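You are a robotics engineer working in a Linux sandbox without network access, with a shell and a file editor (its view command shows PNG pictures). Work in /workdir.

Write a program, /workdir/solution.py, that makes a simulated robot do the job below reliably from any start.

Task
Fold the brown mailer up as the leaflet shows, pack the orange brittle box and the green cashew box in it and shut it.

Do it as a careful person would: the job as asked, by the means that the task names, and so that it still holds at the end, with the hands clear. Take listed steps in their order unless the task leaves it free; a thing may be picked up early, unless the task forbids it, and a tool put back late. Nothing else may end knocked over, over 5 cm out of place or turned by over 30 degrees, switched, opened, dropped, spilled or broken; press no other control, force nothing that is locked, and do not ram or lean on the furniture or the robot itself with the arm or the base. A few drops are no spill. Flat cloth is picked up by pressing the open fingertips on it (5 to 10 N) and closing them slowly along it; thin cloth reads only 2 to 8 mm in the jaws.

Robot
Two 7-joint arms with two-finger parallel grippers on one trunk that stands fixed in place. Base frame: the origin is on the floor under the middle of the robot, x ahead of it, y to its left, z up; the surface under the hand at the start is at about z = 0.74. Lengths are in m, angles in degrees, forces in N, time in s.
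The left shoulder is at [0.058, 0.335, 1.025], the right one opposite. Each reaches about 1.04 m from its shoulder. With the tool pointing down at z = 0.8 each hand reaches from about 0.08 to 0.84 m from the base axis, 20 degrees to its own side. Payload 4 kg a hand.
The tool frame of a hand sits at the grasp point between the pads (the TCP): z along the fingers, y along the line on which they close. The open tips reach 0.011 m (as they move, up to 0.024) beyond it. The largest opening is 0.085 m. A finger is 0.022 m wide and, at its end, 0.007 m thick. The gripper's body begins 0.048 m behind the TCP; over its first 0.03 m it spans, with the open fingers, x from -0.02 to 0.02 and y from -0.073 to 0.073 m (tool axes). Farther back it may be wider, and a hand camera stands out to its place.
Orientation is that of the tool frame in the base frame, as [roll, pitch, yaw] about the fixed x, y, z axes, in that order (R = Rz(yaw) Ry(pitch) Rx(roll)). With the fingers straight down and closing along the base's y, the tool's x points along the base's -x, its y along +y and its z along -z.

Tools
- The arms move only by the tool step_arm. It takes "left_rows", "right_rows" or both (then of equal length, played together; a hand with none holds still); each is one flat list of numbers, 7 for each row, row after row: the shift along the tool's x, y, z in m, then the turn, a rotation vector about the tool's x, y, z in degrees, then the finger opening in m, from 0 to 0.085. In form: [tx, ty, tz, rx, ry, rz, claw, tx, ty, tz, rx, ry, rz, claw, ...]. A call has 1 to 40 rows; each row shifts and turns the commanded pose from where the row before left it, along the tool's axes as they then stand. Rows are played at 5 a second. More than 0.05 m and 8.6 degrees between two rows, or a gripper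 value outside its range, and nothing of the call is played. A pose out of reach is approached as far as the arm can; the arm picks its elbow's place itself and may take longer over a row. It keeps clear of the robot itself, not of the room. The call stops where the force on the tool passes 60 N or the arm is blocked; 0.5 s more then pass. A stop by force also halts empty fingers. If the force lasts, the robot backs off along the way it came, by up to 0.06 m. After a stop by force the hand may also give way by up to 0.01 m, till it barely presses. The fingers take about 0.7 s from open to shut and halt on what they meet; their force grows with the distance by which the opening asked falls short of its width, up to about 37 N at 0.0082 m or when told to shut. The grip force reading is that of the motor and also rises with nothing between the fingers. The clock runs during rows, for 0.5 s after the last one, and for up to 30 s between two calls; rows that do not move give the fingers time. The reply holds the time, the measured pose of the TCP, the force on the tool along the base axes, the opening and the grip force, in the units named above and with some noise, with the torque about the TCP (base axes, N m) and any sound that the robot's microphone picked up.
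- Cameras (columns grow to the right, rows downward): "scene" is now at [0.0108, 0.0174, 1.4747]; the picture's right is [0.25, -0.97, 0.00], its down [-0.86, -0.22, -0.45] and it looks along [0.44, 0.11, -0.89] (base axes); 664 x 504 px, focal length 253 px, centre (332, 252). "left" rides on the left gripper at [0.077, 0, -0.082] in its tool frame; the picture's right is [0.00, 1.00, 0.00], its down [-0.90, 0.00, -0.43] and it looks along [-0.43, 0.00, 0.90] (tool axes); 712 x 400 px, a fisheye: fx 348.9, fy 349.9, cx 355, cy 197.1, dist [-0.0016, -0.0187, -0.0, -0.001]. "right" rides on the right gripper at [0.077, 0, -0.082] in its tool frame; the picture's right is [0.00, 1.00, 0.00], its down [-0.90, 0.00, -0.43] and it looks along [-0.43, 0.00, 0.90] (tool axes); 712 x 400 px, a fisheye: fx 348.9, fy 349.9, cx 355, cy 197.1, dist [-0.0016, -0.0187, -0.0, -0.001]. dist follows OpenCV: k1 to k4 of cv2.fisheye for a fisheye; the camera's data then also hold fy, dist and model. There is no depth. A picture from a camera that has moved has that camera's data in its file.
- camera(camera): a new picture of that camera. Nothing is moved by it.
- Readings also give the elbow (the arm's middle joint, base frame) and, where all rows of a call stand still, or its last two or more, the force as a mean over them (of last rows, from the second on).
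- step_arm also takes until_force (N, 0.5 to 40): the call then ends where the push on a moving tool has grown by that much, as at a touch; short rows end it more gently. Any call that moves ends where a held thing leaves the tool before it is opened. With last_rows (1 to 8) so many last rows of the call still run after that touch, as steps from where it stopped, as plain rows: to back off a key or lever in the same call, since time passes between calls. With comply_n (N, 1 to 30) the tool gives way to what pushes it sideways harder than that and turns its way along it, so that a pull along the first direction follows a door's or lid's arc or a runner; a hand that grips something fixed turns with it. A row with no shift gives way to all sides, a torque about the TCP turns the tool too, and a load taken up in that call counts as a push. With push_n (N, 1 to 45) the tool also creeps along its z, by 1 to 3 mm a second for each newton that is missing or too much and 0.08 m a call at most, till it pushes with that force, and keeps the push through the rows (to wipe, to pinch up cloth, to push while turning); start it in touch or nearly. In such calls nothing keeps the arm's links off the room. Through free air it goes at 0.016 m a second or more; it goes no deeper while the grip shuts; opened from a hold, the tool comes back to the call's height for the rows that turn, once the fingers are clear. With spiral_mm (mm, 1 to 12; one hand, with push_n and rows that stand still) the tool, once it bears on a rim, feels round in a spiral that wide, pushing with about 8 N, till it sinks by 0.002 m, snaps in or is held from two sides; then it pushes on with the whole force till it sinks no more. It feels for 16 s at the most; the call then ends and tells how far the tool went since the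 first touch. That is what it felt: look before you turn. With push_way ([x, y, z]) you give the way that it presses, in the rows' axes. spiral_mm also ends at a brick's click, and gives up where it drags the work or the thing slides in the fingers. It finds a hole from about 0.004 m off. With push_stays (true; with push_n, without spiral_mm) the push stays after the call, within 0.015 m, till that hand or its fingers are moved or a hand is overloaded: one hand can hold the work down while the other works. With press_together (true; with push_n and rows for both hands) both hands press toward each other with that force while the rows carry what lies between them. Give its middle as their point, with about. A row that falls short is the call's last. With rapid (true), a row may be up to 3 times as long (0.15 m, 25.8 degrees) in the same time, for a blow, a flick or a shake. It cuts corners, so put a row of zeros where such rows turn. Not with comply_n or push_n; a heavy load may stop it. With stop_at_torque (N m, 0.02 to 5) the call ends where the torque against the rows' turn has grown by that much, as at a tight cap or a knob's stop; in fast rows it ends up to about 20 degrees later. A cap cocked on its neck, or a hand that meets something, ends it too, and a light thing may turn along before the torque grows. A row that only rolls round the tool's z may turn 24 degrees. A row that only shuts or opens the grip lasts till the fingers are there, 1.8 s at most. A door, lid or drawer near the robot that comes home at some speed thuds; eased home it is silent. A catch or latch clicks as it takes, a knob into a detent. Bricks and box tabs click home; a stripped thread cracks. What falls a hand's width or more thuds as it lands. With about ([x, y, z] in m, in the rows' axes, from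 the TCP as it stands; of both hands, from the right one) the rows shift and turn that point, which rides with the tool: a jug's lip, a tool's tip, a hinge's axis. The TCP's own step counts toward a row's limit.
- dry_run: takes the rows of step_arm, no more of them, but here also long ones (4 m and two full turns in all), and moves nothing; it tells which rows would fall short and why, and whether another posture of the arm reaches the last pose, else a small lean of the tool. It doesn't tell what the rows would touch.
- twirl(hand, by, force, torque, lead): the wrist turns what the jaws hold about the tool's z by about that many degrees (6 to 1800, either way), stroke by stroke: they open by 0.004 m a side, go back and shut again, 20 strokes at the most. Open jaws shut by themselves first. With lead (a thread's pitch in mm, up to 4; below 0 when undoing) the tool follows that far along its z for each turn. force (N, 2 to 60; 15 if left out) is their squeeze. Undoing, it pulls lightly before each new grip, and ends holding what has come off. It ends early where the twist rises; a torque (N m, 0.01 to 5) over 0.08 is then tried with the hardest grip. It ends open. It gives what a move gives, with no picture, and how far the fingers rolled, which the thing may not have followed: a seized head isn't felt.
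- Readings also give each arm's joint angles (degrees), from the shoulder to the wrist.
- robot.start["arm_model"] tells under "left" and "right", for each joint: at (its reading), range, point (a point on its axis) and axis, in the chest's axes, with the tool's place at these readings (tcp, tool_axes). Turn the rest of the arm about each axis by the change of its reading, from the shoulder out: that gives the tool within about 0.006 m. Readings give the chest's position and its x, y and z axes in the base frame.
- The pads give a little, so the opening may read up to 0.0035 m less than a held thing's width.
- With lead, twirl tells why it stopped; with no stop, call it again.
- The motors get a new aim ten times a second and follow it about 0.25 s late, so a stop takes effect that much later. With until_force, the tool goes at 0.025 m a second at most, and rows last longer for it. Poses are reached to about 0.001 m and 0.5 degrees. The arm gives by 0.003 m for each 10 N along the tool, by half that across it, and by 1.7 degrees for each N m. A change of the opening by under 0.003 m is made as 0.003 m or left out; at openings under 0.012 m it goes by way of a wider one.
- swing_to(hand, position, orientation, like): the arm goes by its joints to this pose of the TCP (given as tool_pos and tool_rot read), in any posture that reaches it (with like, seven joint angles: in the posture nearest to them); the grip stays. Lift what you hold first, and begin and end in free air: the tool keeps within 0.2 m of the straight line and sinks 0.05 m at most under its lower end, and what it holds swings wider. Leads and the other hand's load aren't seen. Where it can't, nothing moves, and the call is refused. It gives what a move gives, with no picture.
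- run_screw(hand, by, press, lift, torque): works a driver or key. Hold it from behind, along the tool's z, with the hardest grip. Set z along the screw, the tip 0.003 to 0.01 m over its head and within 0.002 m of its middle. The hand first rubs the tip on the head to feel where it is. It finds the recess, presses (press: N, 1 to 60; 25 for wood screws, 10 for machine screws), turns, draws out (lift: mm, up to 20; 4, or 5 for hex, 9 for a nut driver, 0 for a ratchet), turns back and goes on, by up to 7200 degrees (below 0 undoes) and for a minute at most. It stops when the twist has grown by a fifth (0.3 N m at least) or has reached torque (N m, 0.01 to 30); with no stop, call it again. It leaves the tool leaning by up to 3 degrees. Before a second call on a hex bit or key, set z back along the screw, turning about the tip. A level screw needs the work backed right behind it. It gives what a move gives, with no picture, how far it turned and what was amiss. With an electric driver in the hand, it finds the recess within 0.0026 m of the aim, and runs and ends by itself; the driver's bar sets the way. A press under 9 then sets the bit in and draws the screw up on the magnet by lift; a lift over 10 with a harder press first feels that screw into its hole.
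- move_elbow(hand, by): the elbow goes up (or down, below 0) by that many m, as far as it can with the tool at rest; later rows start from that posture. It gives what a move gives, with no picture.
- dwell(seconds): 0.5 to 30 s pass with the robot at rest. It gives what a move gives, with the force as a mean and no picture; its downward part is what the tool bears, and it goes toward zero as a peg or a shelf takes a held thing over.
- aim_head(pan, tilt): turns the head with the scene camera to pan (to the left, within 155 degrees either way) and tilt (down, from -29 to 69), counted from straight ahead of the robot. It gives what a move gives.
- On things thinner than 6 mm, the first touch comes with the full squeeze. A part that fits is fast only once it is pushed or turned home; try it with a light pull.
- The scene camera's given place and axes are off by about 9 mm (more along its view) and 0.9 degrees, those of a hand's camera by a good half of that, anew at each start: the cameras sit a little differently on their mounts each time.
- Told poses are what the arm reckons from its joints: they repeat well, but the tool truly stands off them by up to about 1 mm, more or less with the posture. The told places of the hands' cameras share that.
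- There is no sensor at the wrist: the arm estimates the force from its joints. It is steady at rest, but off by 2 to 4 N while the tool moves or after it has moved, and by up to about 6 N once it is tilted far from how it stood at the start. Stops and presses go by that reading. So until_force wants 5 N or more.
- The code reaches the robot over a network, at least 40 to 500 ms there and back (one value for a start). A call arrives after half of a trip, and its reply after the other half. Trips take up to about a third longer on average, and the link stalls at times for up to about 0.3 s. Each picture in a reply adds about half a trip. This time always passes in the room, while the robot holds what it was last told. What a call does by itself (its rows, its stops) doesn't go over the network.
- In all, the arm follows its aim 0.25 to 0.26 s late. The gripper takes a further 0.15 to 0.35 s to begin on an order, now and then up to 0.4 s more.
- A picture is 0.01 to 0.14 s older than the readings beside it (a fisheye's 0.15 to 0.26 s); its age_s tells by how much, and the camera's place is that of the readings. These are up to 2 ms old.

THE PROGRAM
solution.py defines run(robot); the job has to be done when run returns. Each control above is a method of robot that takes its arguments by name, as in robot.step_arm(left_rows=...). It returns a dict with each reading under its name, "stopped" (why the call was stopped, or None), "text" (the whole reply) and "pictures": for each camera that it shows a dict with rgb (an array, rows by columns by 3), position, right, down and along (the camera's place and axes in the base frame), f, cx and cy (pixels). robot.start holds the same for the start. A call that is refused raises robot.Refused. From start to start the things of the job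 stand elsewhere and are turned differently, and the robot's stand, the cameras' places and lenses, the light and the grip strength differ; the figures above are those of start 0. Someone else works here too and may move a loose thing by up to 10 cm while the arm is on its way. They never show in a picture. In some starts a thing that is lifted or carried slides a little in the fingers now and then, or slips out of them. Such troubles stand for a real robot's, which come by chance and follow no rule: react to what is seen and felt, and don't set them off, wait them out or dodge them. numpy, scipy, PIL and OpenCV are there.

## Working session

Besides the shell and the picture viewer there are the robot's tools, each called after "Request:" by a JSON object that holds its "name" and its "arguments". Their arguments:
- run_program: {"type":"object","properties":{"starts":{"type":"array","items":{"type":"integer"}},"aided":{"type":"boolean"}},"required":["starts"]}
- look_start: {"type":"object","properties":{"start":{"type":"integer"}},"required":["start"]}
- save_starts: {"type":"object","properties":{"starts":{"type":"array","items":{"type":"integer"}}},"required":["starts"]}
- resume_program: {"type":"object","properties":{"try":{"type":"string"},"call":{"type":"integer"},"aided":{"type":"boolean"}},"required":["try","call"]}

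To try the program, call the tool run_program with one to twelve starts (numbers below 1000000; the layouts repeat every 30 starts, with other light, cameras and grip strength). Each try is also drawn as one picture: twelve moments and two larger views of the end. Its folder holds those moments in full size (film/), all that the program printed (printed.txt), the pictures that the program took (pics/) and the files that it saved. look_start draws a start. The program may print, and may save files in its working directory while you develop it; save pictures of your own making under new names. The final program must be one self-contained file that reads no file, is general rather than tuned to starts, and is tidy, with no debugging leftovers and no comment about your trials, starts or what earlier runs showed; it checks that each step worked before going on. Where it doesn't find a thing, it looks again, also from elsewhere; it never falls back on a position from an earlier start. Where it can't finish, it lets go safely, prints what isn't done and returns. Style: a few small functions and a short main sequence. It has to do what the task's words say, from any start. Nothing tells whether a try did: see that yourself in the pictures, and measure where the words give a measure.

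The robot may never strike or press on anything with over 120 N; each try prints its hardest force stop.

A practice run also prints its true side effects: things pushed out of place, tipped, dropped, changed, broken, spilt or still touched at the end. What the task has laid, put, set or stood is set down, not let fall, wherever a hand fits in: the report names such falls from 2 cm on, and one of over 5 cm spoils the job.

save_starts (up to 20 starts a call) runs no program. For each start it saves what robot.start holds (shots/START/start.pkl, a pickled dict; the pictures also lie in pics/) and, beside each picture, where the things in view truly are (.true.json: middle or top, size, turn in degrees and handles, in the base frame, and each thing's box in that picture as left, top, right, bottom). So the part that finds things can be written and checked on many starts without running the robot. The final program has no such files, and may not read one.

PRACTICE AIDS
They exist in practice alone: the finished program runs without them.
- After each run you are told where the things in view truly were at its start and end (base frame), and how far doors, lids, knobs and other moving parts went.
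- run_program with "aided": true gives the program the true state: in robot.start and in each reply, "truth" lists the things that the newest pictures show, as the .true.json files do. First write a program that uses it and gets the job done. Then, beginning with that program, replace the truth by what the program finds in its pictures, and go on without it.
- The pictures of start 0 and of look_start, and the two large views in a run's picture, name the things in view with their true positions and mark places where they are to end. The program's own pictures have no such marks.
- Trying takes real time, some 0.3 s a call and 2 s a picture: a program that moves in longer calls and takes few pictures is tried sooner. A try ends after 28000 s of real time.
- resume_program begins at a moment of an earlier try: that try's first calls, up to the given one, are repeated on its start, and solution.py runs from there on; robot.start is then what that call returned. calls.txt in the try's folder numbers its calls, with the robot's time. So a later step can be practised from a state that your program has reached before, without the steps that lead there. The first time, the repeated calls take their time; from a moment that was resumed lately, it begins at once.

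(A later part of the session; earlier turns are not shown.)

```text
truly, at the start (base frame, m): brown mailer middle [0.345, -0.081, 0.741], turned -84.0 degrees; orange brittle box middle [0.345, 0.354, 0.749], turned -118.0 degrees; brown mailer inside top [0.349, -0.081, 0.743], turned -84.0 degrees; green cashew box middle [0.313, 0.214, 0.75], turned 9.0 degrees; leaflet middle [0.664, 0.3, 0.873], turned -92.0 degrees; brown mailer back wall middle [0.437, -0.071, 0.741], turned to -0.0 degrees (shut 90.0, open 0.0); brown mailer left outer wall middle [0.33, 0.053, 0.741], turned to 0.0 degrees (shut 90.0, open 0.0); brown mailer left back ear middle [0.422, 0.056, 0.741], turned to 0.0 degrees (shut 90.0, open 0.0); brown mailer front wall middle [0.252, -0.091, 0.741], turned to 0.0 degrees (shut 90.0, open 0.0); brown mailer left wall top middle [0.326, 0.088, 0.741], turned to 0.0 degrees (shut 90.0, open 0.0); brown mailer lid middle [0.528, -0.061, 0.741], turned to -0.0 degrees (shut 90.0, open 0.0); brown mailer left front ear middle [0.239, 0.036, 0.741], turned to -0.0 degrees (shut 90.0, open 0.0); brown mailer right outer wall middle [0.36, -0.215, 0.741], turned to 0.0 degrees (shut 90.0, open 0.0); brown mailer right back ear middle [0.45, -0.197, 0.741], turned to 0.0 degrees (shut 90.0, open 0.0); brown mailer left lid wing middle [0.516, 0.054, 0.741], turned to 0.0 degrees (shut 90.0, open 0.0); brown mailer left inner wall middle [0.322, 0.122, 0.741], turned to 0.0 degrees (shut 90.0, open 0.0)
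truly, at the end (base frame, m): brown mailer left wall top middle [0.434, -0.124, 0.805], turned to 90.0 degrees (shut 90.0, open 0.0); brown mailer right wall top middle [0.436, -0.324, 0.804], turned to 90.9 degrees (shut 90.0, open 0.0); brown mailer left outer wall middle [0.434, -0.12, 0.773], turned to 89.6 degrees (shut 90.0, open 0.0); brown mailer right outer wall middle [0.436, -0.328, 0.773], turned to 89.6 degrees (shut 90.0, open 0.0); brown mailer left lid wing middle [0.434, -0.133, 0.779], turned to 91.9 degrees (shut 90.0, open 0.0); brown mailer left inner wall middle [0.434, -0.128, 0.774], turned to 89.4 degrees (shut 90.0, open 0.0); brown mailer right lid wing middle [0.436, -0.315, 0.779], turned to 91.5 degrees (shut 90.0, open 0.0); brown mailer right inner wall middle [0.436, -0.32, 0.773], turned to 88.4 degrees (shut 90.0, open 0.0); brown mailer lid middle [0.435, -0.224, 0.802], turned to 91.0 degrees (shut 90.0, open 0.0); brown mailer front wall middle [0.373, -0.225, 0.773], turned to 89.2 degrees (shut 90.0, open 0.0); brown mailer tuck flap middle [0.376, -0.225, 0.772], turned to 88.6 degrees (shut 90.0, open 0.0); brown mailer back wall middle [0.496, -0.223, 0.773], turned to 91.2 degrees (shut 90.0, open 0.0); leaflet middle [0.664, 0.3, 0.873], turned -92.0 degrees
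truly, parts that move: brown mailer back wall turns from 90 (shut) to 0 (open) degrees: -0 at the start, -0 to 139.9 on the way, 91.2 at the end; brown mailer left outer wall turns from 90 (shut) to 0 (open) degrees: 0 at the start, 0 to 90.5 on the way, 89.6 at the end; brown mailer left back ear turns from 90 (shut) to 0 (open) degrees: 0 at the start, -8.3 to 147.6 on the way, 89.6 at the end; brown mailer front wall turns from 90 (shut) to 0 (open) degrees: 0 at the start, 0 to 134.9 on the way, 89.2 at the end; brown mailer left wall top turns from 90 (shut) to 0 (open) degrees: 0 at the start, 0 to 91.3 on the way, 90 at the end; brown mailer lid turns from 90 (shut) to 0 (open) degrees: -0 at the start, -5.7 to 91 on the way, 91 at the end; brown mailer left front ear turns from 90 (shut) to 0 (open) degrees: -0 at the start, -1.3 to 150.7 on the way, 89.5 at the end; brown mailer right outer wall turns from 90 (shut) to 0 (open) degrees: 0 at the start, -2.7 to 90.4 on the way, 89.6 at the end
The mailer is folded, packed and shut.

start 258: the program ran to its end; ended at 763 s after 299 calls; force stops 0; side effects: none; picture: runs/099_start258/film.png
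truly, at the start (base frame, m): brown mailer middle [0.337, -0.061, 0.741], turned -110.0 degrees; orange brittle box middle [0.301, 0.185, 0.749], turned -73.0 degrees; brown mailer inside top [0.341, -0.062, 0.743], turned -110.0 degrees; green cashew box middle [0.416, 0.272, 0.75], turned 121.0 degrees; leaflet middle [0.645, 0.276, 0.873], turned -93.0 degrees; brown mailer lid middle [0.51, -0.124, 0.741], turned to -0.0 degrees (shut 90.0, open 0.0); brown mailer tuck flap middle [0.593, -0.154, 0.741], turned to -0.0 degrees (shut 90.0, open 0.0); brown mailer right lid wing middle [0.472, -0.233, 0.741], turned to 0.0 degrees (shut 90.0, open 0.0); brown mailer back wall middle [0.424, -0.093, 0.741], turned to -0.0 degrees (shut 90.0, open 0.0); brown mailer left lid wing middle [0.551, -0.016, 0.741], turned to 0.0 degrees (shut 90.0, open 0.0); brown mailer right back ear middle [0.379, -0.212, 0.741], turned to 0.0 degrees (shut 90.0, open 0.0); brown mailer left back ear middle [0.467, 0.028, 0.741], turned to 0.0 degrees (shut 90.0, open 0.0); brown mailer right outer wall middle [0.291, -0.188, 0.741], turned to 0.0 degrees (shut 90.0, open 0.0); brown mailer left inner wall middle [0.407, 0.131, 0.741], turned to 0.0 degrees (shut 90.0, open 0.0); brown mailer right wall top middle [0.279, -0.22, 0.741], turned to 0.0 degrees (shut 90.0, open 0.0); brown mailer left outer wall middle [0.383, 0.066, 0.741], turned to 0.0 degrees (shut 90.0, open 0.0)
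truly, at the end (base frame, m): brown mailer right wall top middle [0.438, -0.325, 0.804], turned to 90.8 degrees (shut 90.0, open 0.0); brown mailer left wall top middle [0.437, -0.125, 0.804], turned to 92.6 degrees (shut 90.0, open 0.0); brown mailer right outer wall middle [0.438, -0.328, 0.773], turned to 89.6 degrees (shut 90.0, open 0.0); brown mailer left outer wall middle [0.437, -0.121, 0.773], turned to 89.6 degrees (shut 90.0, open 0.0); brown mailer left lid wing middle [0.437, -0.133, 0.779], turned to 90.9 degrees (shut 90.0, open 0.0); brown mailer right lid wing middle [0.438, -0.316, 0.779], turned to 92.0 degrees (shut 90.0, open 0.0); brown mailer right inner wall middle [0.438, -0.321, 0.773], turned to 88.6 degrees (shut 90.0, open 0.0); brown mailer left inner wall middle [0.437, -0.128, 0.773], turned to 86.7 degrees (shut 90.0, open 0.0); brown mailer lid middle [0.438, -0.225, 0.802], turned to 91.0 degrees (shut 90.0, open 0.0); brown mailer front wall middle [0.376, -0.225, 0.773], turned to 89.2 degrees (shut 90.0, open 0.0); brown mailer tuck flap middle [0.379, -0.225, 0.772], turned to 88.6 degrees (shut 90.0, open 0.0); brown mailer back wall middle [0.498, -0.224, 0.773], turned to 91.2 degrees (shut 90.0, open 0.0); leaflet middle [0.645, 0.276, 0.873], turned -93.0 degrees
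truly, parts that move: brown mailer lid turns from 90 (shut) to 0 (open) degrees: -0 at the start, -3 to 91 on the way, 91 at the end; brown mailer tuck flap turns from 90 (shut) to 0 (open) degrees: -0 at the start, -0 to 129.5 on the way, 88.6 at the end; brown mailer right lid wing turns from 90 (shut) to 0 (open) degrees: 0 at the start, 0 to 156 on the way, 92 at the end; brown mailer back wall turns from 90 (shut) to 0 (open) degrees: -0 at the start, -0 to 139.2 on the way, 91.2 at the end; brown mailer left lid wing turns from 90 (shut) to 0 (open) degrees: 0 at the start, -1 to 153.5 on the way, 90.9 at the end; brown mailer right back ear turns from 90 (shut) to 0 (open) degrees: 0 at the start, -7.9 to 147.1 on the way, 89.6 at the end; brown mailer left back ear turns from 90 (shut) to 0 (open) degrees: 0 at the start, -6.8 to 147.6 on the way, 89.6 at the end; brown mailer right outer wall turns from 90 (shut) to 0 (open) degrees: 0 at the start, -3.8 to 90.4 on the way, 89.6 at the end
The mailer is folded, packed and shut.

start 261: the program ran to its end; ended at 833 s after 297 calls; force stops 1, the hardest at 60 N; side effects: none; picture: runs/099_start261/film.png
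truly, at the start (base frame, m): brown mailer middle [0.391, -0.115, 0.741], turned -84.0 degrees; orange brittle box middle [0.285, 0.25, 0.749], turned 22.0 degrees; brown mailer inside top [0.395, -0.114, 0.743], turned -84.0 degrees; green cashew box middle [0.415, 0.282, 0.75], turned -168.0 degrees; leaflet middle [0.63, 0.301, 0.873], turned -98.0 degrees; brown mailer right back ear middle [0.495, -0.233, 0.741], turned to 0.0 degrees (shut 90.0, open 0.0); brown mailer right lid wing middle [0.587, -0.212, 0.741], turned to 0.0 degrees (shut 90.0, open 0.0); brown mailer back wall middle [0.484, -0.106, 0.741], turned to -0.0 degrees (shut 90.0, open 0.0); brown mailer right outer wall middle [0.405, -0.249, 0.741], turned to 0.0 degrees (shut 90.0, open 0.0); brown mailer lid middle [0.575, -0.097, 0.741], turned to -0.0 degrees (shut 90.0, open 0.0); brown mailer right wall top middle [0.408, -0.284, 0.741], turned to 0.0 degrees (shut 90.0, open 0.0); brown mailer right inner wall middle [0.411, -0.318, 0.741], turned to 0.0 degrees (shut 90.0, open 0.0); brown mailer tuck flap middle [0.662, -0.088, 0.741], turned to -0.0 degrees (shut 90.0, open 0.0); brown mailer right front ear middle [0.313, -0.251, 0.741], turned to -0.0 degrees (shut 90.0, open 0.0); brown mailer left back ear middle [0.47, 0.021, 0.741], turned to 0.0 degrees (shut 90.0, open 0.0); brown mailer left lid wing middle [0.565, 0.018, 0.741], turned to 0.0 degrees (shut 90.0, open 0.0)
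truly, at the end (base frame, m): brown mailer left wall top middle [0.436, -0.125, 0.805], turned to 88.2 degrees (shut 90.0, open 0.0); brown mailer right wall top middle [0.44, -0.325, 0.804], turned to 90.6 degrees (shut 90.0, open 0.0); brown mailer left outer wall middle [0.436, -0.122, 0.773], turned to 89.6 degrees (shut 90.0, open 0.0); brown mailer right outer wall middle [0.44, -0.329, 0.773], turned to 89.6 degrees (shut 90.0, open 0.0); brown mailer left lid wing middle [0.436, -0.134, 0.779], turned to 91.7 degrees (shut 90.0, open 0.0); brown mailer left inner wall middle [0.436, -0.129, 0.774], turned to 91.1 degrees (shut 90.0, open 0.0); brown mailer right lid wing middle [0.44, -0.317, 0.779], turned to 90.1 degrees (shut 90.0, open 0.0); brown mailer right inner wall middle [0.44, -0.321, 0.773], turned to 88.7 degrees (shut 90.0, open 0.0); brown mailer lid middle [0.438, -0.225, 0.802], turned to 90.9 degrees (shut 90.0, open 0.0); brown mailer front wall middle [0.376, -0.226, 0.773], turned to 89.2 degrees (shut 90.0, open 0.0); brown mailer tuck flap middle [0.379, -0.226, 0.772], turned to 88.7 degrees (shut 90.0, open 0.0); brown mailer back wall middle [0.499, -0.224, 0.773], turned to 91.2 degrees (shut 90.0, open 0.0); leaflet middle [0.63, 0.301, 0.873], turned -98.0 degrees
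truly, parts that move: brown mailer right back ear turns from 90 (shut) to 0 (open) degrees: 0 at the start, -6.8 to 146.6 on the way, 89.6 at the end; brown mailer right lid wing turns from 90 (shut) to 0 (open) degrees: 0 at the start, 0 to 152.2 on the way, 90.1 at the end; brown mailer back wall turns from 90 (shut) to 0 (open) degrees: -0 at the start, -0 to 138.7 on the way, 91.2 at the end; brown mailer right outer wall turns from 90 (shut) to 0 (open) degrees: 0 at the start, -3.6 to 90.5 on the way, 89.6 at the end; brown mailer lid turns from 90 (shut) to 0 (open) degrees: -0 at the start, -6.7 to 90.9 on the way, 90.9 at the end; brown mailer right wall top turns from 90 (shut) to 0 (open) degrees: 0 at the start, -0.3 to 94.3 on the way, 90.6 at the end; brown mailer right inner wall turns from 90 (shut) to 0 (open) degrees: 0 at the start, 0 to 135.5 on the way, 88.7 at the end; brown mailer tuck flap turns from 90 (shut) to 0 (open) degrees: -0 at the start, -0 to 128.6 on the way, 88.7 at the end
The mailer is folded, packed and shut.

start 269: the program ran to its end; ended at 778 s after 317 calls; force stops 1, the hardest at 60 N; side effects: none; picture: runs/099_start269/film.png
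truly, at the start (base frame, m): brown mailer middle [0.441, -0.084, 0.741], turned -121.0 degrees; orange brittle box middle [0.44, 0.199, 0.749], turned -168.0 degrees; brown mailer inside top [0.444, -0.087, 0.743], turned -121.0 degrees; green cashew box middle [0.562, 0.258, 0.75], turned 78.0 degrees; leaflet middle [0.784, 0.27, 0.873], turned -90.0 degrees; brown mailer back wall middle [0.521, -0.132, 0.741], turned to -0.0 degrees (shut 90.0, open 0.0); brown mailer right back ear middle [0.455, -0.241, 0.741], turned to 0.0 degrees (shut 90.0, open 0.0); brown mailer right lid wing middle [0.542, -0.278, 0.741], turned to 0.0 degrees (shut 90.0, open 0.0); brown mailer lid middle [0.6, -0.178, 0.741], turned to -0.0 degrees (shut 90.0, open 0.0); brown mailer left inner wall middle [0.545, 0.091, 0.741], turned to 0.0 degrees (shut 90.0, open 0.0); brown mailer right outer wall middle [0.372, -0.201, 0.741], turned to 0.0 degrees (shut 90.0, open 0.0); brown mailer right wall top middle [0.355, -0.231, 0.741], turned to 0.0 degrees (shut 90.0, open 0.0); brown mailer tuck flap middle [0.675, -0.223, 0.741], turned to -0.0 degrees (shut 90.0, open 0.0); brown mailer left wall top middle [0.527, 0.062, 0.741], turned to 0.0 degrees (shut 90.0, open 0.0); brown mailer right inner wall middle [0.337, -0.26, 0.741], turned to 0.0 degrees (shut 90.0, open 0.0); brown mailer left back ear middle [0.585, -0.021, 0.741], turned to 0.0 degrees (shut 90.0, open 0.0)
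truly, at the end (base frame, m): brown mailer left wall top middle [0.431, -0.125, 0.804], turned to 92.3 degrees (shut 90.0, open 0.0); brown mailer right wall top middle [0.433, -0.326, 0.805], turned to 90.0 degrees (shut 90.0, open 0.0); brown mailer left outer wall middle [0.431, -0.122, 0.773], turned to 89.6 degrees (shut 90.0, open 0.0); brown mailer right outer wall middle [0.433, -0.329, 0.773], turned to 89.6 degrees (shut 90.0, open 0.0); brown mailer left lid wing middle [0.431, -0.134, 0.779], turned to 90.3 degrees (shut 90.0, open 0.0); brown mailer right lid wing middle [0.433, -0.317, 0.779], turned to 91.7 degrees (shut 90.0, open 0.0); brown mailer left inner wall middle [0.431, -0.129, 0.773], turned to 87.0 degrees (shut 90.0, open 0.0); brown mailer right inner wall middle [0.433, -0.322, 0.773], turned to 89.3 degrees (shut 90.0, open 0.0); brown mailer lid middle [0.432, -0.225, 0.802], turned to 91.1 degrees (shut 90.0, open 0.0); brown mailer front wall middle [0.37, -0.226, 0.773], turned to 89.3 degrees (shut 90.0, open 0.0); brown mailer tuck flap middle [0.373, -0.226, 0.772], turned to 88.5 degrees (shut 90.0, open 0.0); brown mailer back wall middle [0.493, -0.225, 0.773], turned to 91.1 degrees (shut 90.0, open 0.0)
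truly, parts that move: brown mailer back wall turns from 90 (shut) to 0 (open) degrees: -0 at the start, -0 to 138.9 on the way, 91.1 at the end; brown mailer right back ear turns from 90 (shut) to 0 (open) degrees: 0 at the start, -7.2 to 146.7 on the way, 89.6 at the end; brown mailer right lid wing turns from 90 (shut) to 0 (open) degrees: 0 at the start, -1.5 to 155.1 on the way, 91.7 at the end; brown mailer lid turns from 90 (shut) to 0 (open) degrees: -0 at the start, -8.8 to 91.1 on the way, 91.1 at the end; brown mailer left inner wall turns from 90 (shut) to 0 (open) degrees: 0 at the start, 0 to 111.1 on the way, 87 at the end; brown mailer right outer wall turns from 90 (shut) to 0 (open) degrees: 0 at the start, -3.9 to 90.5 on the way, 89.6 at the end; brown mailer right wall top turns from 90 (shut) to 0 (open) degrees: 0 at the start, -0.1 to 93.7 on the way, 90 at the end; brown mailer tuck flap turns from 90 (shut) to 0 (open) degrees: -0 at the start, -0 to 129.2 on the way, 88.5 at the end
The mailer is folded, packed and shut.
```

```bash
cd /workdir && cmp solution.py keep/solution_final_e.py && echo same && wc -l solution.py && ls runs | tail -15 && ls runs/099_start269 && python3 -m py_compile solution.py && grep -n "open(\|truth\|pickle\|imwrite\|\.save(" solution.py
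```

```text
same
999 solution.py
097_start266
097_start268
098_start248
099_start249
099_start250
099_start251
099_start252
099_start254
099_start256
099_start258
099_start261
099_start269
099_start276
099_start278
099_start293
calls.txt
film
film.png
pics
printed.txt
solution.py
```

View /workdir/runs/099_start269/film.png

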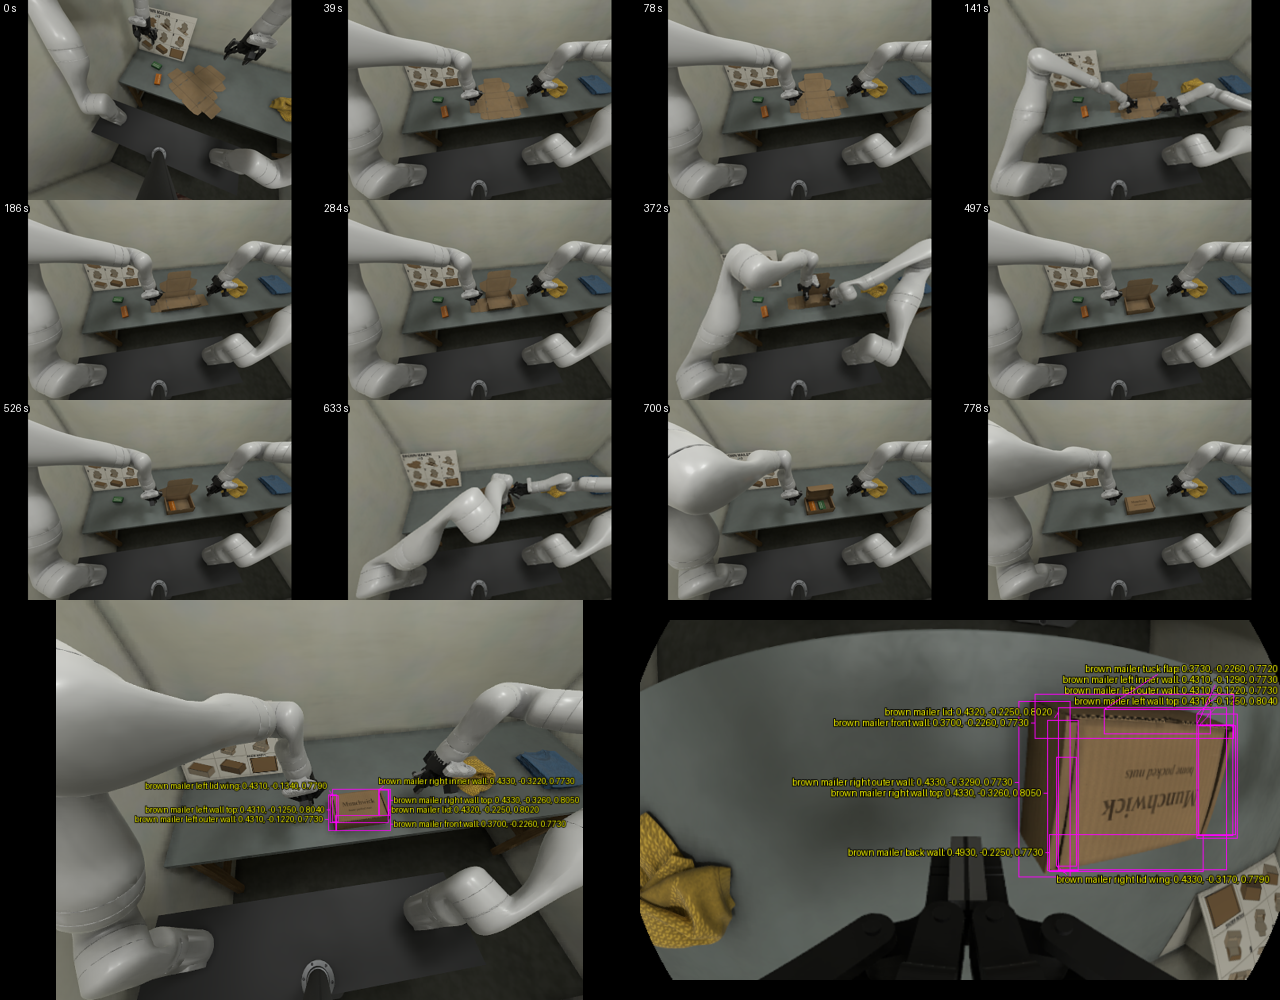

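```bash
cd /workdir && for s in 276 252 261 269; do echo == $s; cat runs/099_start$s/printed.txt | cut -c1-200 | tail -8; grep -n -i "stop\|60 N\|blocked" runs/099_start$s/calls.txt | cut -c1-220 | head -30; done; head -5 runs/099_start269/calls.txt | cut -c1-250; for d in runs/099_*; do cmp $d/solution.py solution.py; done
```

```text
== 276
The mailer is folded, packed and shut.
== 252
The mailer is folded, packed and shut.
== 261
The mailer is folded, packed and shut.
== 269
The mailer is folded, packed and shut.
1 1.8 s step_arm
2 4.1 s swing_to
3 5.8 s swing_to
4 7.3 s aim_head
5 9.7 s step_arm
```

```bash
cd /workdir && sed -n 1,500p solution.py
```

```text
"""Fold the mailer, pack the two small boxes in it and shut it.

Places on the mailer are (u, v, z) in mm: u to the right, v toward the lid, z up from the table.
"""
import re
from collections import namedtuple
from contextlib import contextmanager, suppress
from functools import partial

import cv2
import numpy as np
from scipy import ndimage
from scipy.optimize import least_squares
from scipy.spatial.transform import Rotation as Rot

TABLE = 0.740
CARD = 2.7
CARTONS = {'orange': (95, 45, 18), 'green': (80, 50, 20)}
DOWN = np.diag([-1.0, 1.0, -1.0])


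class Trouble(Exception):
    """A step did not work."""


# ---------------------------------------------------------------- geometry

def rot(axis, deg):
    return Rot.from_euler(axis, deg, degrees=True).as_matrix()


def cs(deg):
    return np.cos(np.radians(deg)), np.sin(np.radians(deg))


def reach(w):
    """How far the fingertips stand beyond the TCP at the opening w (both in m)."""
    return 0.011 + np.sqrt(0.0575 ** 2 - (w / 2 - 0.0057) ** 2) - 0.044


def tool(cam, to=0, lean=0):
    """Fingers down with the camera toward the bearing `cam`; the wrist leans by `lean` toward the bearing `to`."""
    return rot('z', to) @ rot('y', lean) @ rot('z', cam - to + 180) @ DOWN


class Frame:
    """A place and a turn on the table."""

    def __init__(self, x, y, yaw):
        self.o, self.yaw, self.R = np.array([x, y, TABLE]), yaw, rot('z', yaw)

    def point(self, p):
        return self.o + np.asarray(p, float) @ self.R.T / 1000

    def local(self, point):
        return (point - self.o) @ self.R * 1000

    def turn_to(self, other):
        return (other.yaw - self.yaw + 180) % 360 - 180

    def near(self, other, mm, degrees):
        return np.linalg.norm(self.local(other.o)) < mm and abs(self.turn_to(other)) < degrees

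    def pose(self, tip, R, w=0.0, side=0):
        """The tool's pose with its tip (side 0) or one pad's tip (side 1 or -1) at `tip`."""
        R = self.R @ R
        return self.point(tip) - R @ [0, side * w / 2, reach(w)], R, w


# ---------------------------------------------------------------- the mailer's blank

def blank_panels():
    """For each panel: its parent, a point and the direction of its crease, and its outline."""
    def both_halves(half):
        return half + [(-u, v) for u, v in half[::-1]]
    panels = {
        'base': (None, None, None, both_halves([(103.3, -61.5), (103.3, 61.5)])),
        'front': ('base', (0, -61.5), (-1, 0), both_halves([(100, -61.5), (100, -124.4)])),
        'back': ('base', (0, 61.5), (1, 0), both_halves([(100, 61.5), (100, 124.5)])),
        'lid': ('back', (0, 124.5), (1, 0), both_halves([(92.5, 124.5), (92.5, 244)])),
        'flap': ('lid', (0, 244), (1, 0), both_halves([(87.5, 244), (87.5, 287), (81, 296.5), (71, 301)])),
    }
    ear = [(100, 64.5), (155, 64.5), (157.4, 69), (157.4, 107), (133, 120.4), (100, 123)]
    inner = [(173.1, 59.3), (234.6, 56), (234.6, 45), (237, 41.5), (237, 23), (234.6, 18.5)]
    for side, s in (('right', 1), ('left', -1)):
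        for name, parent, outline in (
                ('back ear', 'back', ear),
                ('front ear', 'front', [(u, -v) for u, v in ear]),
                ('wing', 'lid', [(91.8, 127.5), (99, 128.2), (110, 133.4), (120, 141.5), (128, 150), (138, 164),
                                 (146, 178), (146, 218.7), (91.8, 238.3)]),
                ('outer', 'base', [(103.3, -62.5), (166.2, -63), (166.2, 63), (103.3, 62.5)]),
                ('top', side + ' outer', [(166.2, -60), (173.1, -60), (173.1, 60), (166.2, 60)]),
                ('inner', side + ' top', inner + [(u, -v) for u, v in inner[::-1]])):
            panels[f'{side} {name}'] = (parent, (s * outline[0][0], 0), (0, -s), [(s * u, v) for u, v in outline])
    return panels


PANELS = blank_panels()


def placements(angles):
    """The turn and shift that take each panel's middle plane from the flat blank to its folded place."""
    placed = {'base': (np.eye(3), np.array([0, 0, CARD / 2]))}
    for name, (parent, point, axis, _) in PANELS.items():
        if parent:
            Q = cv2.Rodrigues(np.radians(angles.get(name, 0)) * np.array([*axis, 0.0]))[0]
            (R, t), point = placed[parent], np.array([*point, 0.0])
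            placed[name] = R @ Q, R @ (point - Q @ point) + t
    return placed


def spot(panel, u, v, angles, face=-1):
    """Place and normal of the outside (face -1) or inside (face 1) of a panel at (u, v) of the flat blank."""
    R, t = placements(angles)[panel]
    return R @ [u, v, face * CARD / 2] + t, face * R[:, 2]


def rim_points(outline, low, high, pitch):
    """Points along an outline, once at each of two heights."""
    corners = np.array(outline, float)
    points = np.vstack([np.linspace(a, b, int(np.linalg.norm(b - a) / pitch) + 1, endpoint=False)
                        for a, b in zip(corners, np.roll(corners, -1, 0))])
    return np.array([np.c_[points, np.full(len(points), z)] for z in (low, high)])


RIMS = {name: rim_points(panel[3], -CARD / 2, CARD / 2, 5) for name, panel in PANELS.items()}


def mailer_shape(frame, angles):
    """The rims of both faces of every panel, in the base frame."""
    return [frame.point(RIMS[name] @ R.T + t) for name, (R, t) in placements(angles).items()]


def carton_shape(colour, floor=0.0):
    """Like mailer_shape, for the small box of that colour lying at the height `floor`."""
    length, width, height = CARTONS[colour]
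    corners = np.array([(1, -1), (1, 1), (-1, 1), (-1, -1)]) * [length / 2, width / 2]
    rims = rim_points(corners, floor, floor + height, 3)
    return lambda frame, angles: [frame.point(rims)]


# ---------------------------------------------------------------- vision

class View:
    """A picture, with the colours of its pixels counted from the table's."""

    def __init__(self, name, picture, mounts):
        self.name, self.data, self.mounts = name, picture, mounts
        self.axes = np.array([picture[key] for key in ('right', 'down', 'along')])
        rgb = cv2.GaussianBlur(picture['rgb'].astype(np.float32), (0, 0), 0.7) + 6
        tint = np.log(rgb[..., :2] / rgb[..., 2:])
        top = table_grid(0.32, 0.75, -0.55, 0.4, 0.01)
        seen = self.sample(tint, top)[self.sample(rgb[..., 1], top) > 50]
        table = np.median(seen[seen[:, 0] < np.percentile(seen[:, 0], 20) + 0.15], 0)
        red, green = (tint - table.astype(np.float32)).transpose(2, 0, 1)
        dark = (rgb.max(2) < 0.4 * np.median(self.sample(rgb[..., 0], top))).astype(np.uint8)
        self.size, self.clear = red.shape, 1 - cv2.dilate(cv2.erode(dark, np.ones((5, 5))), np.ones((15, 15)))
        self.colours = {'brown': np.clip((red - 0.1) / 0.3, 0, 1) * (red < 1.0),
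                        'orange': without_print(np.clip((red - green - 0.33) / 0.14, 0, 1)),
                        'green': without_print(np.clip((green - red - 0.06) / 0.14, 0, 1))}

    def project(self, points):
        """Pixels of base-frame points. The mount corrects the told pose: the camera's shift and turn, the arm's shift."""
        mount, c = self.mounts[self.name], self.data
        turn = cv2.Rodrigues(np.radians(mount[3:6]))[0]
        p = (points - c['position'] - np.r_[mount[6:], 0] / 1000) @ (turn @ self.axes).T + mount[:3] / 1000
        r = np.hypot(p[..., 0], p[..., 1]) + 1e-9
        angle = np.arctan2(r, p[..., 2])
        if c.get('model') == 'fisheye':
            angle = np.minimum(angle, 1.4)
            radius = angle * np.polyval([*c['dist'][::-1], 1], angle ** 2)
        else:
            radius = np.tan(np.minimum(angle, 1.4))
        return p[..., :2] * (radius / r)[..., None] * [c['f'], c.get('fy', c['f'])] + [c['cx'], c['cy']]

    def sample(self, image, points):
        return lookup(image, self.project(points))

    def silhouette(self, outlines):
        mask = np.zeros(self.size, np.uint8)
        for faces in outlines:
            for face in self.project(faces):
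                cv2.fillPoly(mask, [np.round(face * 16).astype(np.int32)], 1, shift=4)
        return mask.astype(np.float32)

    def outline(self, outlines):
        """The rim points that stand against the background: their numbers, pixels and outward normals."""
        pixels = [self.project(faces) for faces in outlines]
        normals = []
        for faces in pixels:
            rim = faces.mean(0)
            along = np.roll(rim, -1, 0) - np.roll(rim, 1, 0)
            n = along[:, ::-1] * [1, -1] / (np.linalg.norm(along, axis=1, keepdims=True) + 1e-9)
            normals.append(n * np.sign((n * (rim - rim.mean(0))).sum()))
        pixels, normals = np.concatenate(pixels, 1), np.vstack(normals)
        face = ((pixels[1] - pixels[0]) * normals).sum(1) > 0
        number = np.arange(len(face)) + face * len(face)
        pixels = pixels.reshape(-1, 2)[number]
        beyond = pixels[:, None] + normals[:, None] * np.c_[[2, 3.5, 5]]
        free = lookup(self.clear - self.silhouette(outlines), beyond).min(1) > 0.9
        return number[free], pixels[free], normals[free]

    def edges(self, colour, pixels, normals, span):
        """How far along each normal the colour ends, within `span` pixels; NaN where no such edge shows."""
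        steps = np.arange(-span - 2.5, span + 3)
        profile = lookup(self.colours[colour], pixels[:, None] + normals[:, None] * steps[:, None], np.nan)
        windows = np.lib.stride_tricks.sliding_window_view(profile, 6, axis=1)
        drop = np.nan_to_num(windows @ [1, 1, 1, -1, -1, -1] / 3)
        best = np.argmax(drop - 0.2 * np.abs(np.arange(-span, span + 1)) / span, 1)
        window = windows[np.arange(len(best)), best]
        level = (window - window[:, 5:]) / np.maximum(window[:, :1] - window[:, 5:], 0.1)
        return np.where(drop[np.arange(len(best)), best] > 0.45, best - span + np.clip(level, 0, 1).sum(1) - 3, np.nan)


def without_print(colour):
    """A colour's map with the holes filled that lettering leaves in it."""
    return np.maximum(colour, ndimage.binary_erosion(ndimage.binary_fill_holes(colour > 0.5), iterations=2))


def lookup(image, pixels, outside=0):
    pixels = pixels.astype(np.float32)
    if not pixels.size:
        return np.zeros(pixels.shape[:-1], np.float32)
    return cv2.remap(image, pixels[..., 0], pixels[..., 1], cv2.INTER_LINEAR, borderValue=outside)


def table_grid(x0, x1, y0, y1, pitch, z=0.0):
    x, y = np.meshgrid(np.arange(x0, x1, pitch), np.arange(y0, y1, pitch), indexing='ij')
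    return np.dstack([x, y, np.full(x.shape, TABLE + z)])


def search(view, colour, shape, frame, angles, turns, height=0.0):
    """The place and turn at which the shape's silhouette best covers its colour, anywhere on the table."""
    pitch = 0.005
    grid = table_grid(-0.2, 1.3, -0.85, 0.65, pitch, height / 1000)
    seen = view.sample(2 * view.colours[colour] - 1, grid)
    spectrum, half = np.fft.rfft2(seen), np.array(seen.shape) // 2
    best = (-np.inf, frame)
    for turn in turns:
        cover = view.sample(view.silhouette(shape(Frame(*frame.o[:2], frame.yaw + turn), angles)), grid)
        score = np.fft.fftshift(np.fft.irfft2(spectrum * np.fft.rfft2(cover).conj(), seen.shape))
        shift = np.unravel_index(score.argmax(), score.shape) - half
        if score.max() > best[0]:
            best = score.max(), Frame(*(frame.o[:2] + shift * pitch), frame.yaw + turn)
    return best[1]


def fit(views, colour, shape, frame, angles, calibrate=False):
    """Fit the place, the turn and the fold angles to the colour's edges, and on request the cameras' mounts.

    Gives the share of the outline that was found, the frame and the angles.
    """
    cameras = sorted({view.name for view in views}) if calibrate else []
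    prior = np.r_[frame.o[:2] * 1000, frame.yaw, list(angles.values()), np.zeros(8 * len(cameras))]
    spread = np.r_[100, 100, 30, np.full(len(angles), 2.0), np.tile([3, 3, 3, 0.4, 0.4, 0.4, 0.3, 0.3], len(cameras))]

    def unpack(x):
        views[0].mounts.update(zip(cameras, x[3 + len(angles):].reshape(-1, 8)))
        return Frame(x[0] / 1000, x[1] / 1000, x[2]), dict(zip(angles, x[3:]))

    def misfit(x, matches, scale):
        points = np.concatenate(shape(*unpack(x)), 1).reshape(-1, 3)
        gaps = np.concatenate([((view.project(points[number]) - target) * normals).sum(1)
                               for view, number, target, normals in matches])
        return np.r_[gaps / (1 + (gaps / scale) ** 2) ** 0.25, (x - prior) / spread]

    x = prior.copy()
    for span in (16, 12, 8, 5, 3, 3):
        outlines, matches, offsets = shape(*unpack(x)), [], []
        for view in views:
            number, pixels, normals = view.outline(outlines)
            offset = view.edges(colour, pixels, normals, span)
            found = ~np.isnan(offset)
            matches.append((view, number[found], (pixels + normals * offset[:, None])[found], normals[found]))
            offsets += list(offset)
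        x = least_squares(misfit, x, args=(matches, span / 6), x_scale=spread, max_nfev=6).x
    return np.nansum(np.clip(2 - np.abs(offsets) / 1.7, 0, 1)) / max(len(offsets), 30), *unpack(x)


# ---------------------------------------------------------------- motion

# Where the mailer lies for the front and back walls, for the right side wall, and for the rest.
WORK, SIDE, TRAY = Frame(0.45, -0.23, -90), Frame(0.487, -0.22, -90), Frame(0.435, -0.22, -90)
PARK = Frame(0.46, -0.225, -90)


def between(a, b, t):
    """The pose at the share t of the way from a to b."""
    turn = Rot.from_matrix(a[1].T @ b[1]).as_rotvec()
    return a[0] + t * (b[0] - a[0]), a[1] @ Rot.from_rotvec(t * turn).as_matrix(), a[2] + t * (b[2] - a[2])


def apart(a, b):
    """The distance (m) and the angle (degrees) between two poses."""
    return np.array([np.linalg.norm(b[0] - a[0]), np.degrees(Rot.from_matrix(a[1].T @ b[1]).magnitude())])


def split(paths, step):
    """Cut the hands' paths into rows that the arms can play: for each row, a pose for each hand."""
    rows = [{hand: hand.aim for hand in paths}]
    for i in range(max(map(len, paths.values()))):
        legs = {hand: (rows[-1][hand], path[min(i, len(path) - 1)]) for hand, path in paths.items()}
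        count = max(int(np.ceil((apart(*leg) / [step, 8.4]).max())) for leg in legs.values())
        for t in np.linspace(0, 1, max(count, 1) + 1)[1:]:
            rows.append({hand: between(*leg, t) for hand, leg in legs.items()})
    return rows[1:]


class Hand:
    """One hand. Places (mm) and bearings are given as for the right hand; the left hand mirrors them."""

    def __init__(self, rig, name, sign):
        self.rig, self.name, self.sign = rig, name, sign
        self.aim = self.measured()

    def read(self, what):
        return np.array(self.rig.last[f'{self.name}_{what}'])

    def measured(self):
        return self.read('tool_pos'), rot('xyz', self.read('tool_rot')), min(float(self.read('width')), 0.085)

    def tip(self):
        """Where the fingertips are on the mailer."""
        p, R, w = self.measured()
        return self.rig.box.local(p + R[:, 2] * reach(w))

    def at(self, tip, cam=270, to=0, lean=0, w=0, side=0, spin=0, frame=None):
        """The pose with the tip at `tip`; see tool and Frame.pose. `spin` then turns it about the u axis."""
        if self.sign < 0:
            cam, to = 180 - cam, 180 - to
        R = rot('x', spin) @ tool(cam, to, lean)
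        return (frame or self.rig.box).pose(np.multiply(tip, [self.sign, 1, 1]), R, w / 1000, self.sign * side)

    def touch(self, place, normal, cam, to, lean, gap=0):
        """The pose in which the shut fingertips touch a face of the card."""
        return self.at(place + normal * (gap + np.abs(normal @ tool(cam, to, lean)) @ [11, 7, 0]), cam, to, lean)

    def row(self, pose):
        """The numbers of the row that leads from the commanded pose to this one."""
        (p, R, _), self.aim = self.aim, pose
        turn = Rot.from_matrix(R.T @ pose[1]).as_rotvec(degrees=True)
        return [float(x) for x in (*(pose[0] - p) @ R, *turn, np.clip(pose[2], 0, 0.085))]

    def bearing(self, R):
        """The camera's bearing, counted without a jump over the wrist's range of roll."""
        R = rot('z', 90) @ R
        x = Rot.align_vectors([[0, 0, -1]], [R[:, 2]])[0].apply(R[:, 0])
        return (np.degrees(np.arctan2(x[1], self.sign * x[0])) + 45) % 360 - 45

    def route(self, goal, height):
        """Up to `height` (mm), across, and down to `goal`."""
        a, b = ((np.r_[p[:2], max(p[2], TABLE + height / 1000)], R, w) for p, R, w in (self.aim, goal))
        start, end = self.bearing(a[1]), self.bearing(b[1])
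        rolls = [(between(a, b, t)[0], tool(self.sign * (start + t * (end - start) - 90)), b[2]) for t in (1 / 3, 2 / 3)]
        return [a, *rolls * bool(abs(end - start) > 120), b, goal]

    def move(self, *poses, **options):
        return self.rig.play({self: poses}, **options)

    def go(self, goal, height):
        self.move(*self.route(goal, height), step=0.045)

    def holds(self, low, high):
        return low <= 1000 * self.read('width') <= high

    def expect_grip(self, low, high, what):
        if not self.holds(low, high):
            raise Trouble(f'the {self.name} hand does not hold {what}')


class Rig:
    """The robot, and the mailer as it was last seen."""

    def __init__(self, robot):
        self.robot, self.last = robot, robot.start
        self.hands = self.left, self.right = Hand(self, 'left', -1), Hand(self, 'right', 1)
        self.mounts = {name: np.zeros(8) for name in ('scene', 'left', 'right')}
        self.box, self.angles, self.calibrated = WORK, {}, False
        self.busy, self.side, self.locked, self.packed = [], None, set(), {}

    def do(self, control, **arguments):
        """Use a control. A click tells that the tabs of the side wall in work have locked."""
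        self.last = getattr(self.robot, control)(**arguments)
        if self.side and 'click' in self.last.get('heard', ''):
            self.locked.add(self.side)

    def play(self, paths, step=0.03, **options):
        """Move hands together, each through its list of poses. Tells whether a touch ended the move."""
        rows, self.busy, jolts = split(paths, step), list(paths), 0
        while rows:
            goals = {hand: hand.aim for hand in self.hands}
            numbers = {hand.name + '_rows': [x for row in rows[:40] for x in hand.row(row[hand])] for hand in rows[0]}
            self.do('step_arm', **numbers, **options)
            why = self.last['stopped'] or ''
            short = 'hand out of reach' in self.last['text']
            for hand in self.hands if why else rows[0] if short else ():
                hand.aim = *hand.measured()[:2], hand.aim[2]
            overloaded = 'blocked' in why or 'passed its limit' in why
            jolts += overloaded
            holder = any(f'({hand.name} hand)' in why for hand in self.hands if hand not in paths)
            if 'left the tool' in why or overloaded and holder and jolts < 3:
                rows = rows[max(int((re.findall(r'row (\d+)', why) or [len(rows[:40])])[0]) - 1, 0):]
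                rows = split({hand: [row.get(hand, goals[hand]) for row in rows] for hand in self.hands}, step)
            elif short or overloaded:
                raise Trouble(why or 'a hand could not reach its place')
            elif why:
                return True
            else:
                rows = rows[40:]
        return False

    def views(self, *cameras):
        return [View(name, self.robot.camera(camera=name)['pictures'][name], self.mounts) for name in cameras]


def park(rig, *hands, tip=(185, -50, 140), cam=270, lean=10):
    """Take hands to where they are clear of the mailer and their cameras see it."""
    rig.play({hand: hand.route(hand.at(tip, cam, 0, lean, frame=PARK), 110) for hand in hands}, step=0.045)
    for hand in hands:
        if apart(hand.aim, hand.measured())[0] > 0.0025:
            hand.aim = *hand.measured()[:2], 0.0


def raise_elbow(rig):
    """Bring the left elbow in over the arm, away from the room's side wall."""
    if rig.left.read('elbow')[1] > 0.24:
        rig.do('move_elbow', hand='left', by=0.2)


def lean_in(hand, goal):
    """Go to a pose that leans outward by stages, since the elbow swings out on the way."""
    for share in (0.4, 0.5, 1):
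        hand.move(between(hand.aim, goal, share), step=0.045)
        raise_elbow(hand.rig)


def get_ready(rig):
    """Bring both arms into the posture that leaves their wrists room to roll, and aim the head at the table."""
    rig.play({hand: [(np.r_[hand.aim[0][:2], 1.09], hand.aim[1], 0.0)] for hand in rig.hands})
    for hand, y, posture in ((rig.left, 0.15, [20, 25, -10, 85, 5, 70, 150]), (rig.right, -0.25, [-20, 30, -55, 90, 28, 72, 140])):
        hand.aim = np.array([0.44, y, 1.09]), DOWN, 0.0
        rig.do('swing_to', hand=hand.name, position=list(hand.aim[0]), orientation=[180, 0, 180], like=posture)
    rig.do('aim_head', pan=-8, tilt=57)


def let_go(rig):
    """Open the fingers a little and draw the hands back along them, the one that was moving first."""
    for hand in sorted(rig.hands, key=lambda hand: hand not in rig.busy):
        p, R, w = hand.measured()
        w = min(w + 0.012, 0.085) if w > 0.002 else 0.0
        hand.move(*[(p, R, w)] * 3, (p - 0.07 * R[:, 2], R, w))


@contextmanager
def guarded(rig, what):
    """If something goes wrong in the block, say so and let go, so that the work can be looked at again."""
    try:
        yield
    except (Trouble, rig.robot.Refused) as trouble:
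        print(f'{what}: {trouble}')
        let_go(rig)


# ---------------------------------------------------------------- finding and squaring up the mailer

def find_mailer(rig, views, guesses):
    """The best fit among the guessed fold angles: near the last known place or, failing that, anywhere."""
    def best(frame):
        fits = [fit(views, 'brown', mailer_shape, frame, angles, not rig.calibrated) for angles in guesses]
        return max(fits, key=lambda f: f[0] + 0.02 * (f is fits[0]))
    found = best(rig.box) if rig.calibrated else (0,)
    if found[0] < 0.75:
        frame = search(views[0], 'brown', mailer_shape, rig.box, guesses[0], range(0, 360, 5))
        found = max(found, best(frame), key=lambda f: f[0])
    return found


def look(rig, change=()):
    """Find the mailer's place and fold angles; it may have taken on the angles in `change`, fully or in part."""
    guesses = [{**rig.angles, **{panel: np.interp(share, [0, 1], [rig.angles.get(panel, 0), change[panel]])
                                 for panel in change}} for share in ((1, 0.55, 0) if change else (1,))]
    for tip in ((185, -50, 140), (185, -110, 200), (240, -80, 250)):
        park(rig, *rig.hands, tip=tip)
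        share, box, angles = find_mailer(rig, rig.views('scene', 'left', 'right'), guesses)
        if share > 0.5:
            rig.box, rig.angles = box, angles
            return raise_elbow(rig)
    raise Trouble('the mailer was not found')


def drag(rig, place):
    """Slide the blank under two fingertips toward a place; a long turn is made in strokes, clear of the table's edges."""
    box, middle, turn = rig.box, np.array([0, 65, 0]), rig.box.turn_to(place)
    hub = place.point([0, 65 if abs(turn) < 35 else 35, 0])
    shift = hub - box.point(middle)
    if abs(turn) >= 35:
        turn = np.clip(turn, -45, 45) * (np.linalg.norm(shift) < 0.04)
    leftward = rot('z', box.yaw + turn / 2)[1, :2]
    pair = max([(148, 0), (-148, 0)], [(-148, 0), (148, 0)], [(0, 185), (0, -85)], [(0, -85), (0, 185)],
               key=lambda p: leftward @ np.subtract(*p))
```

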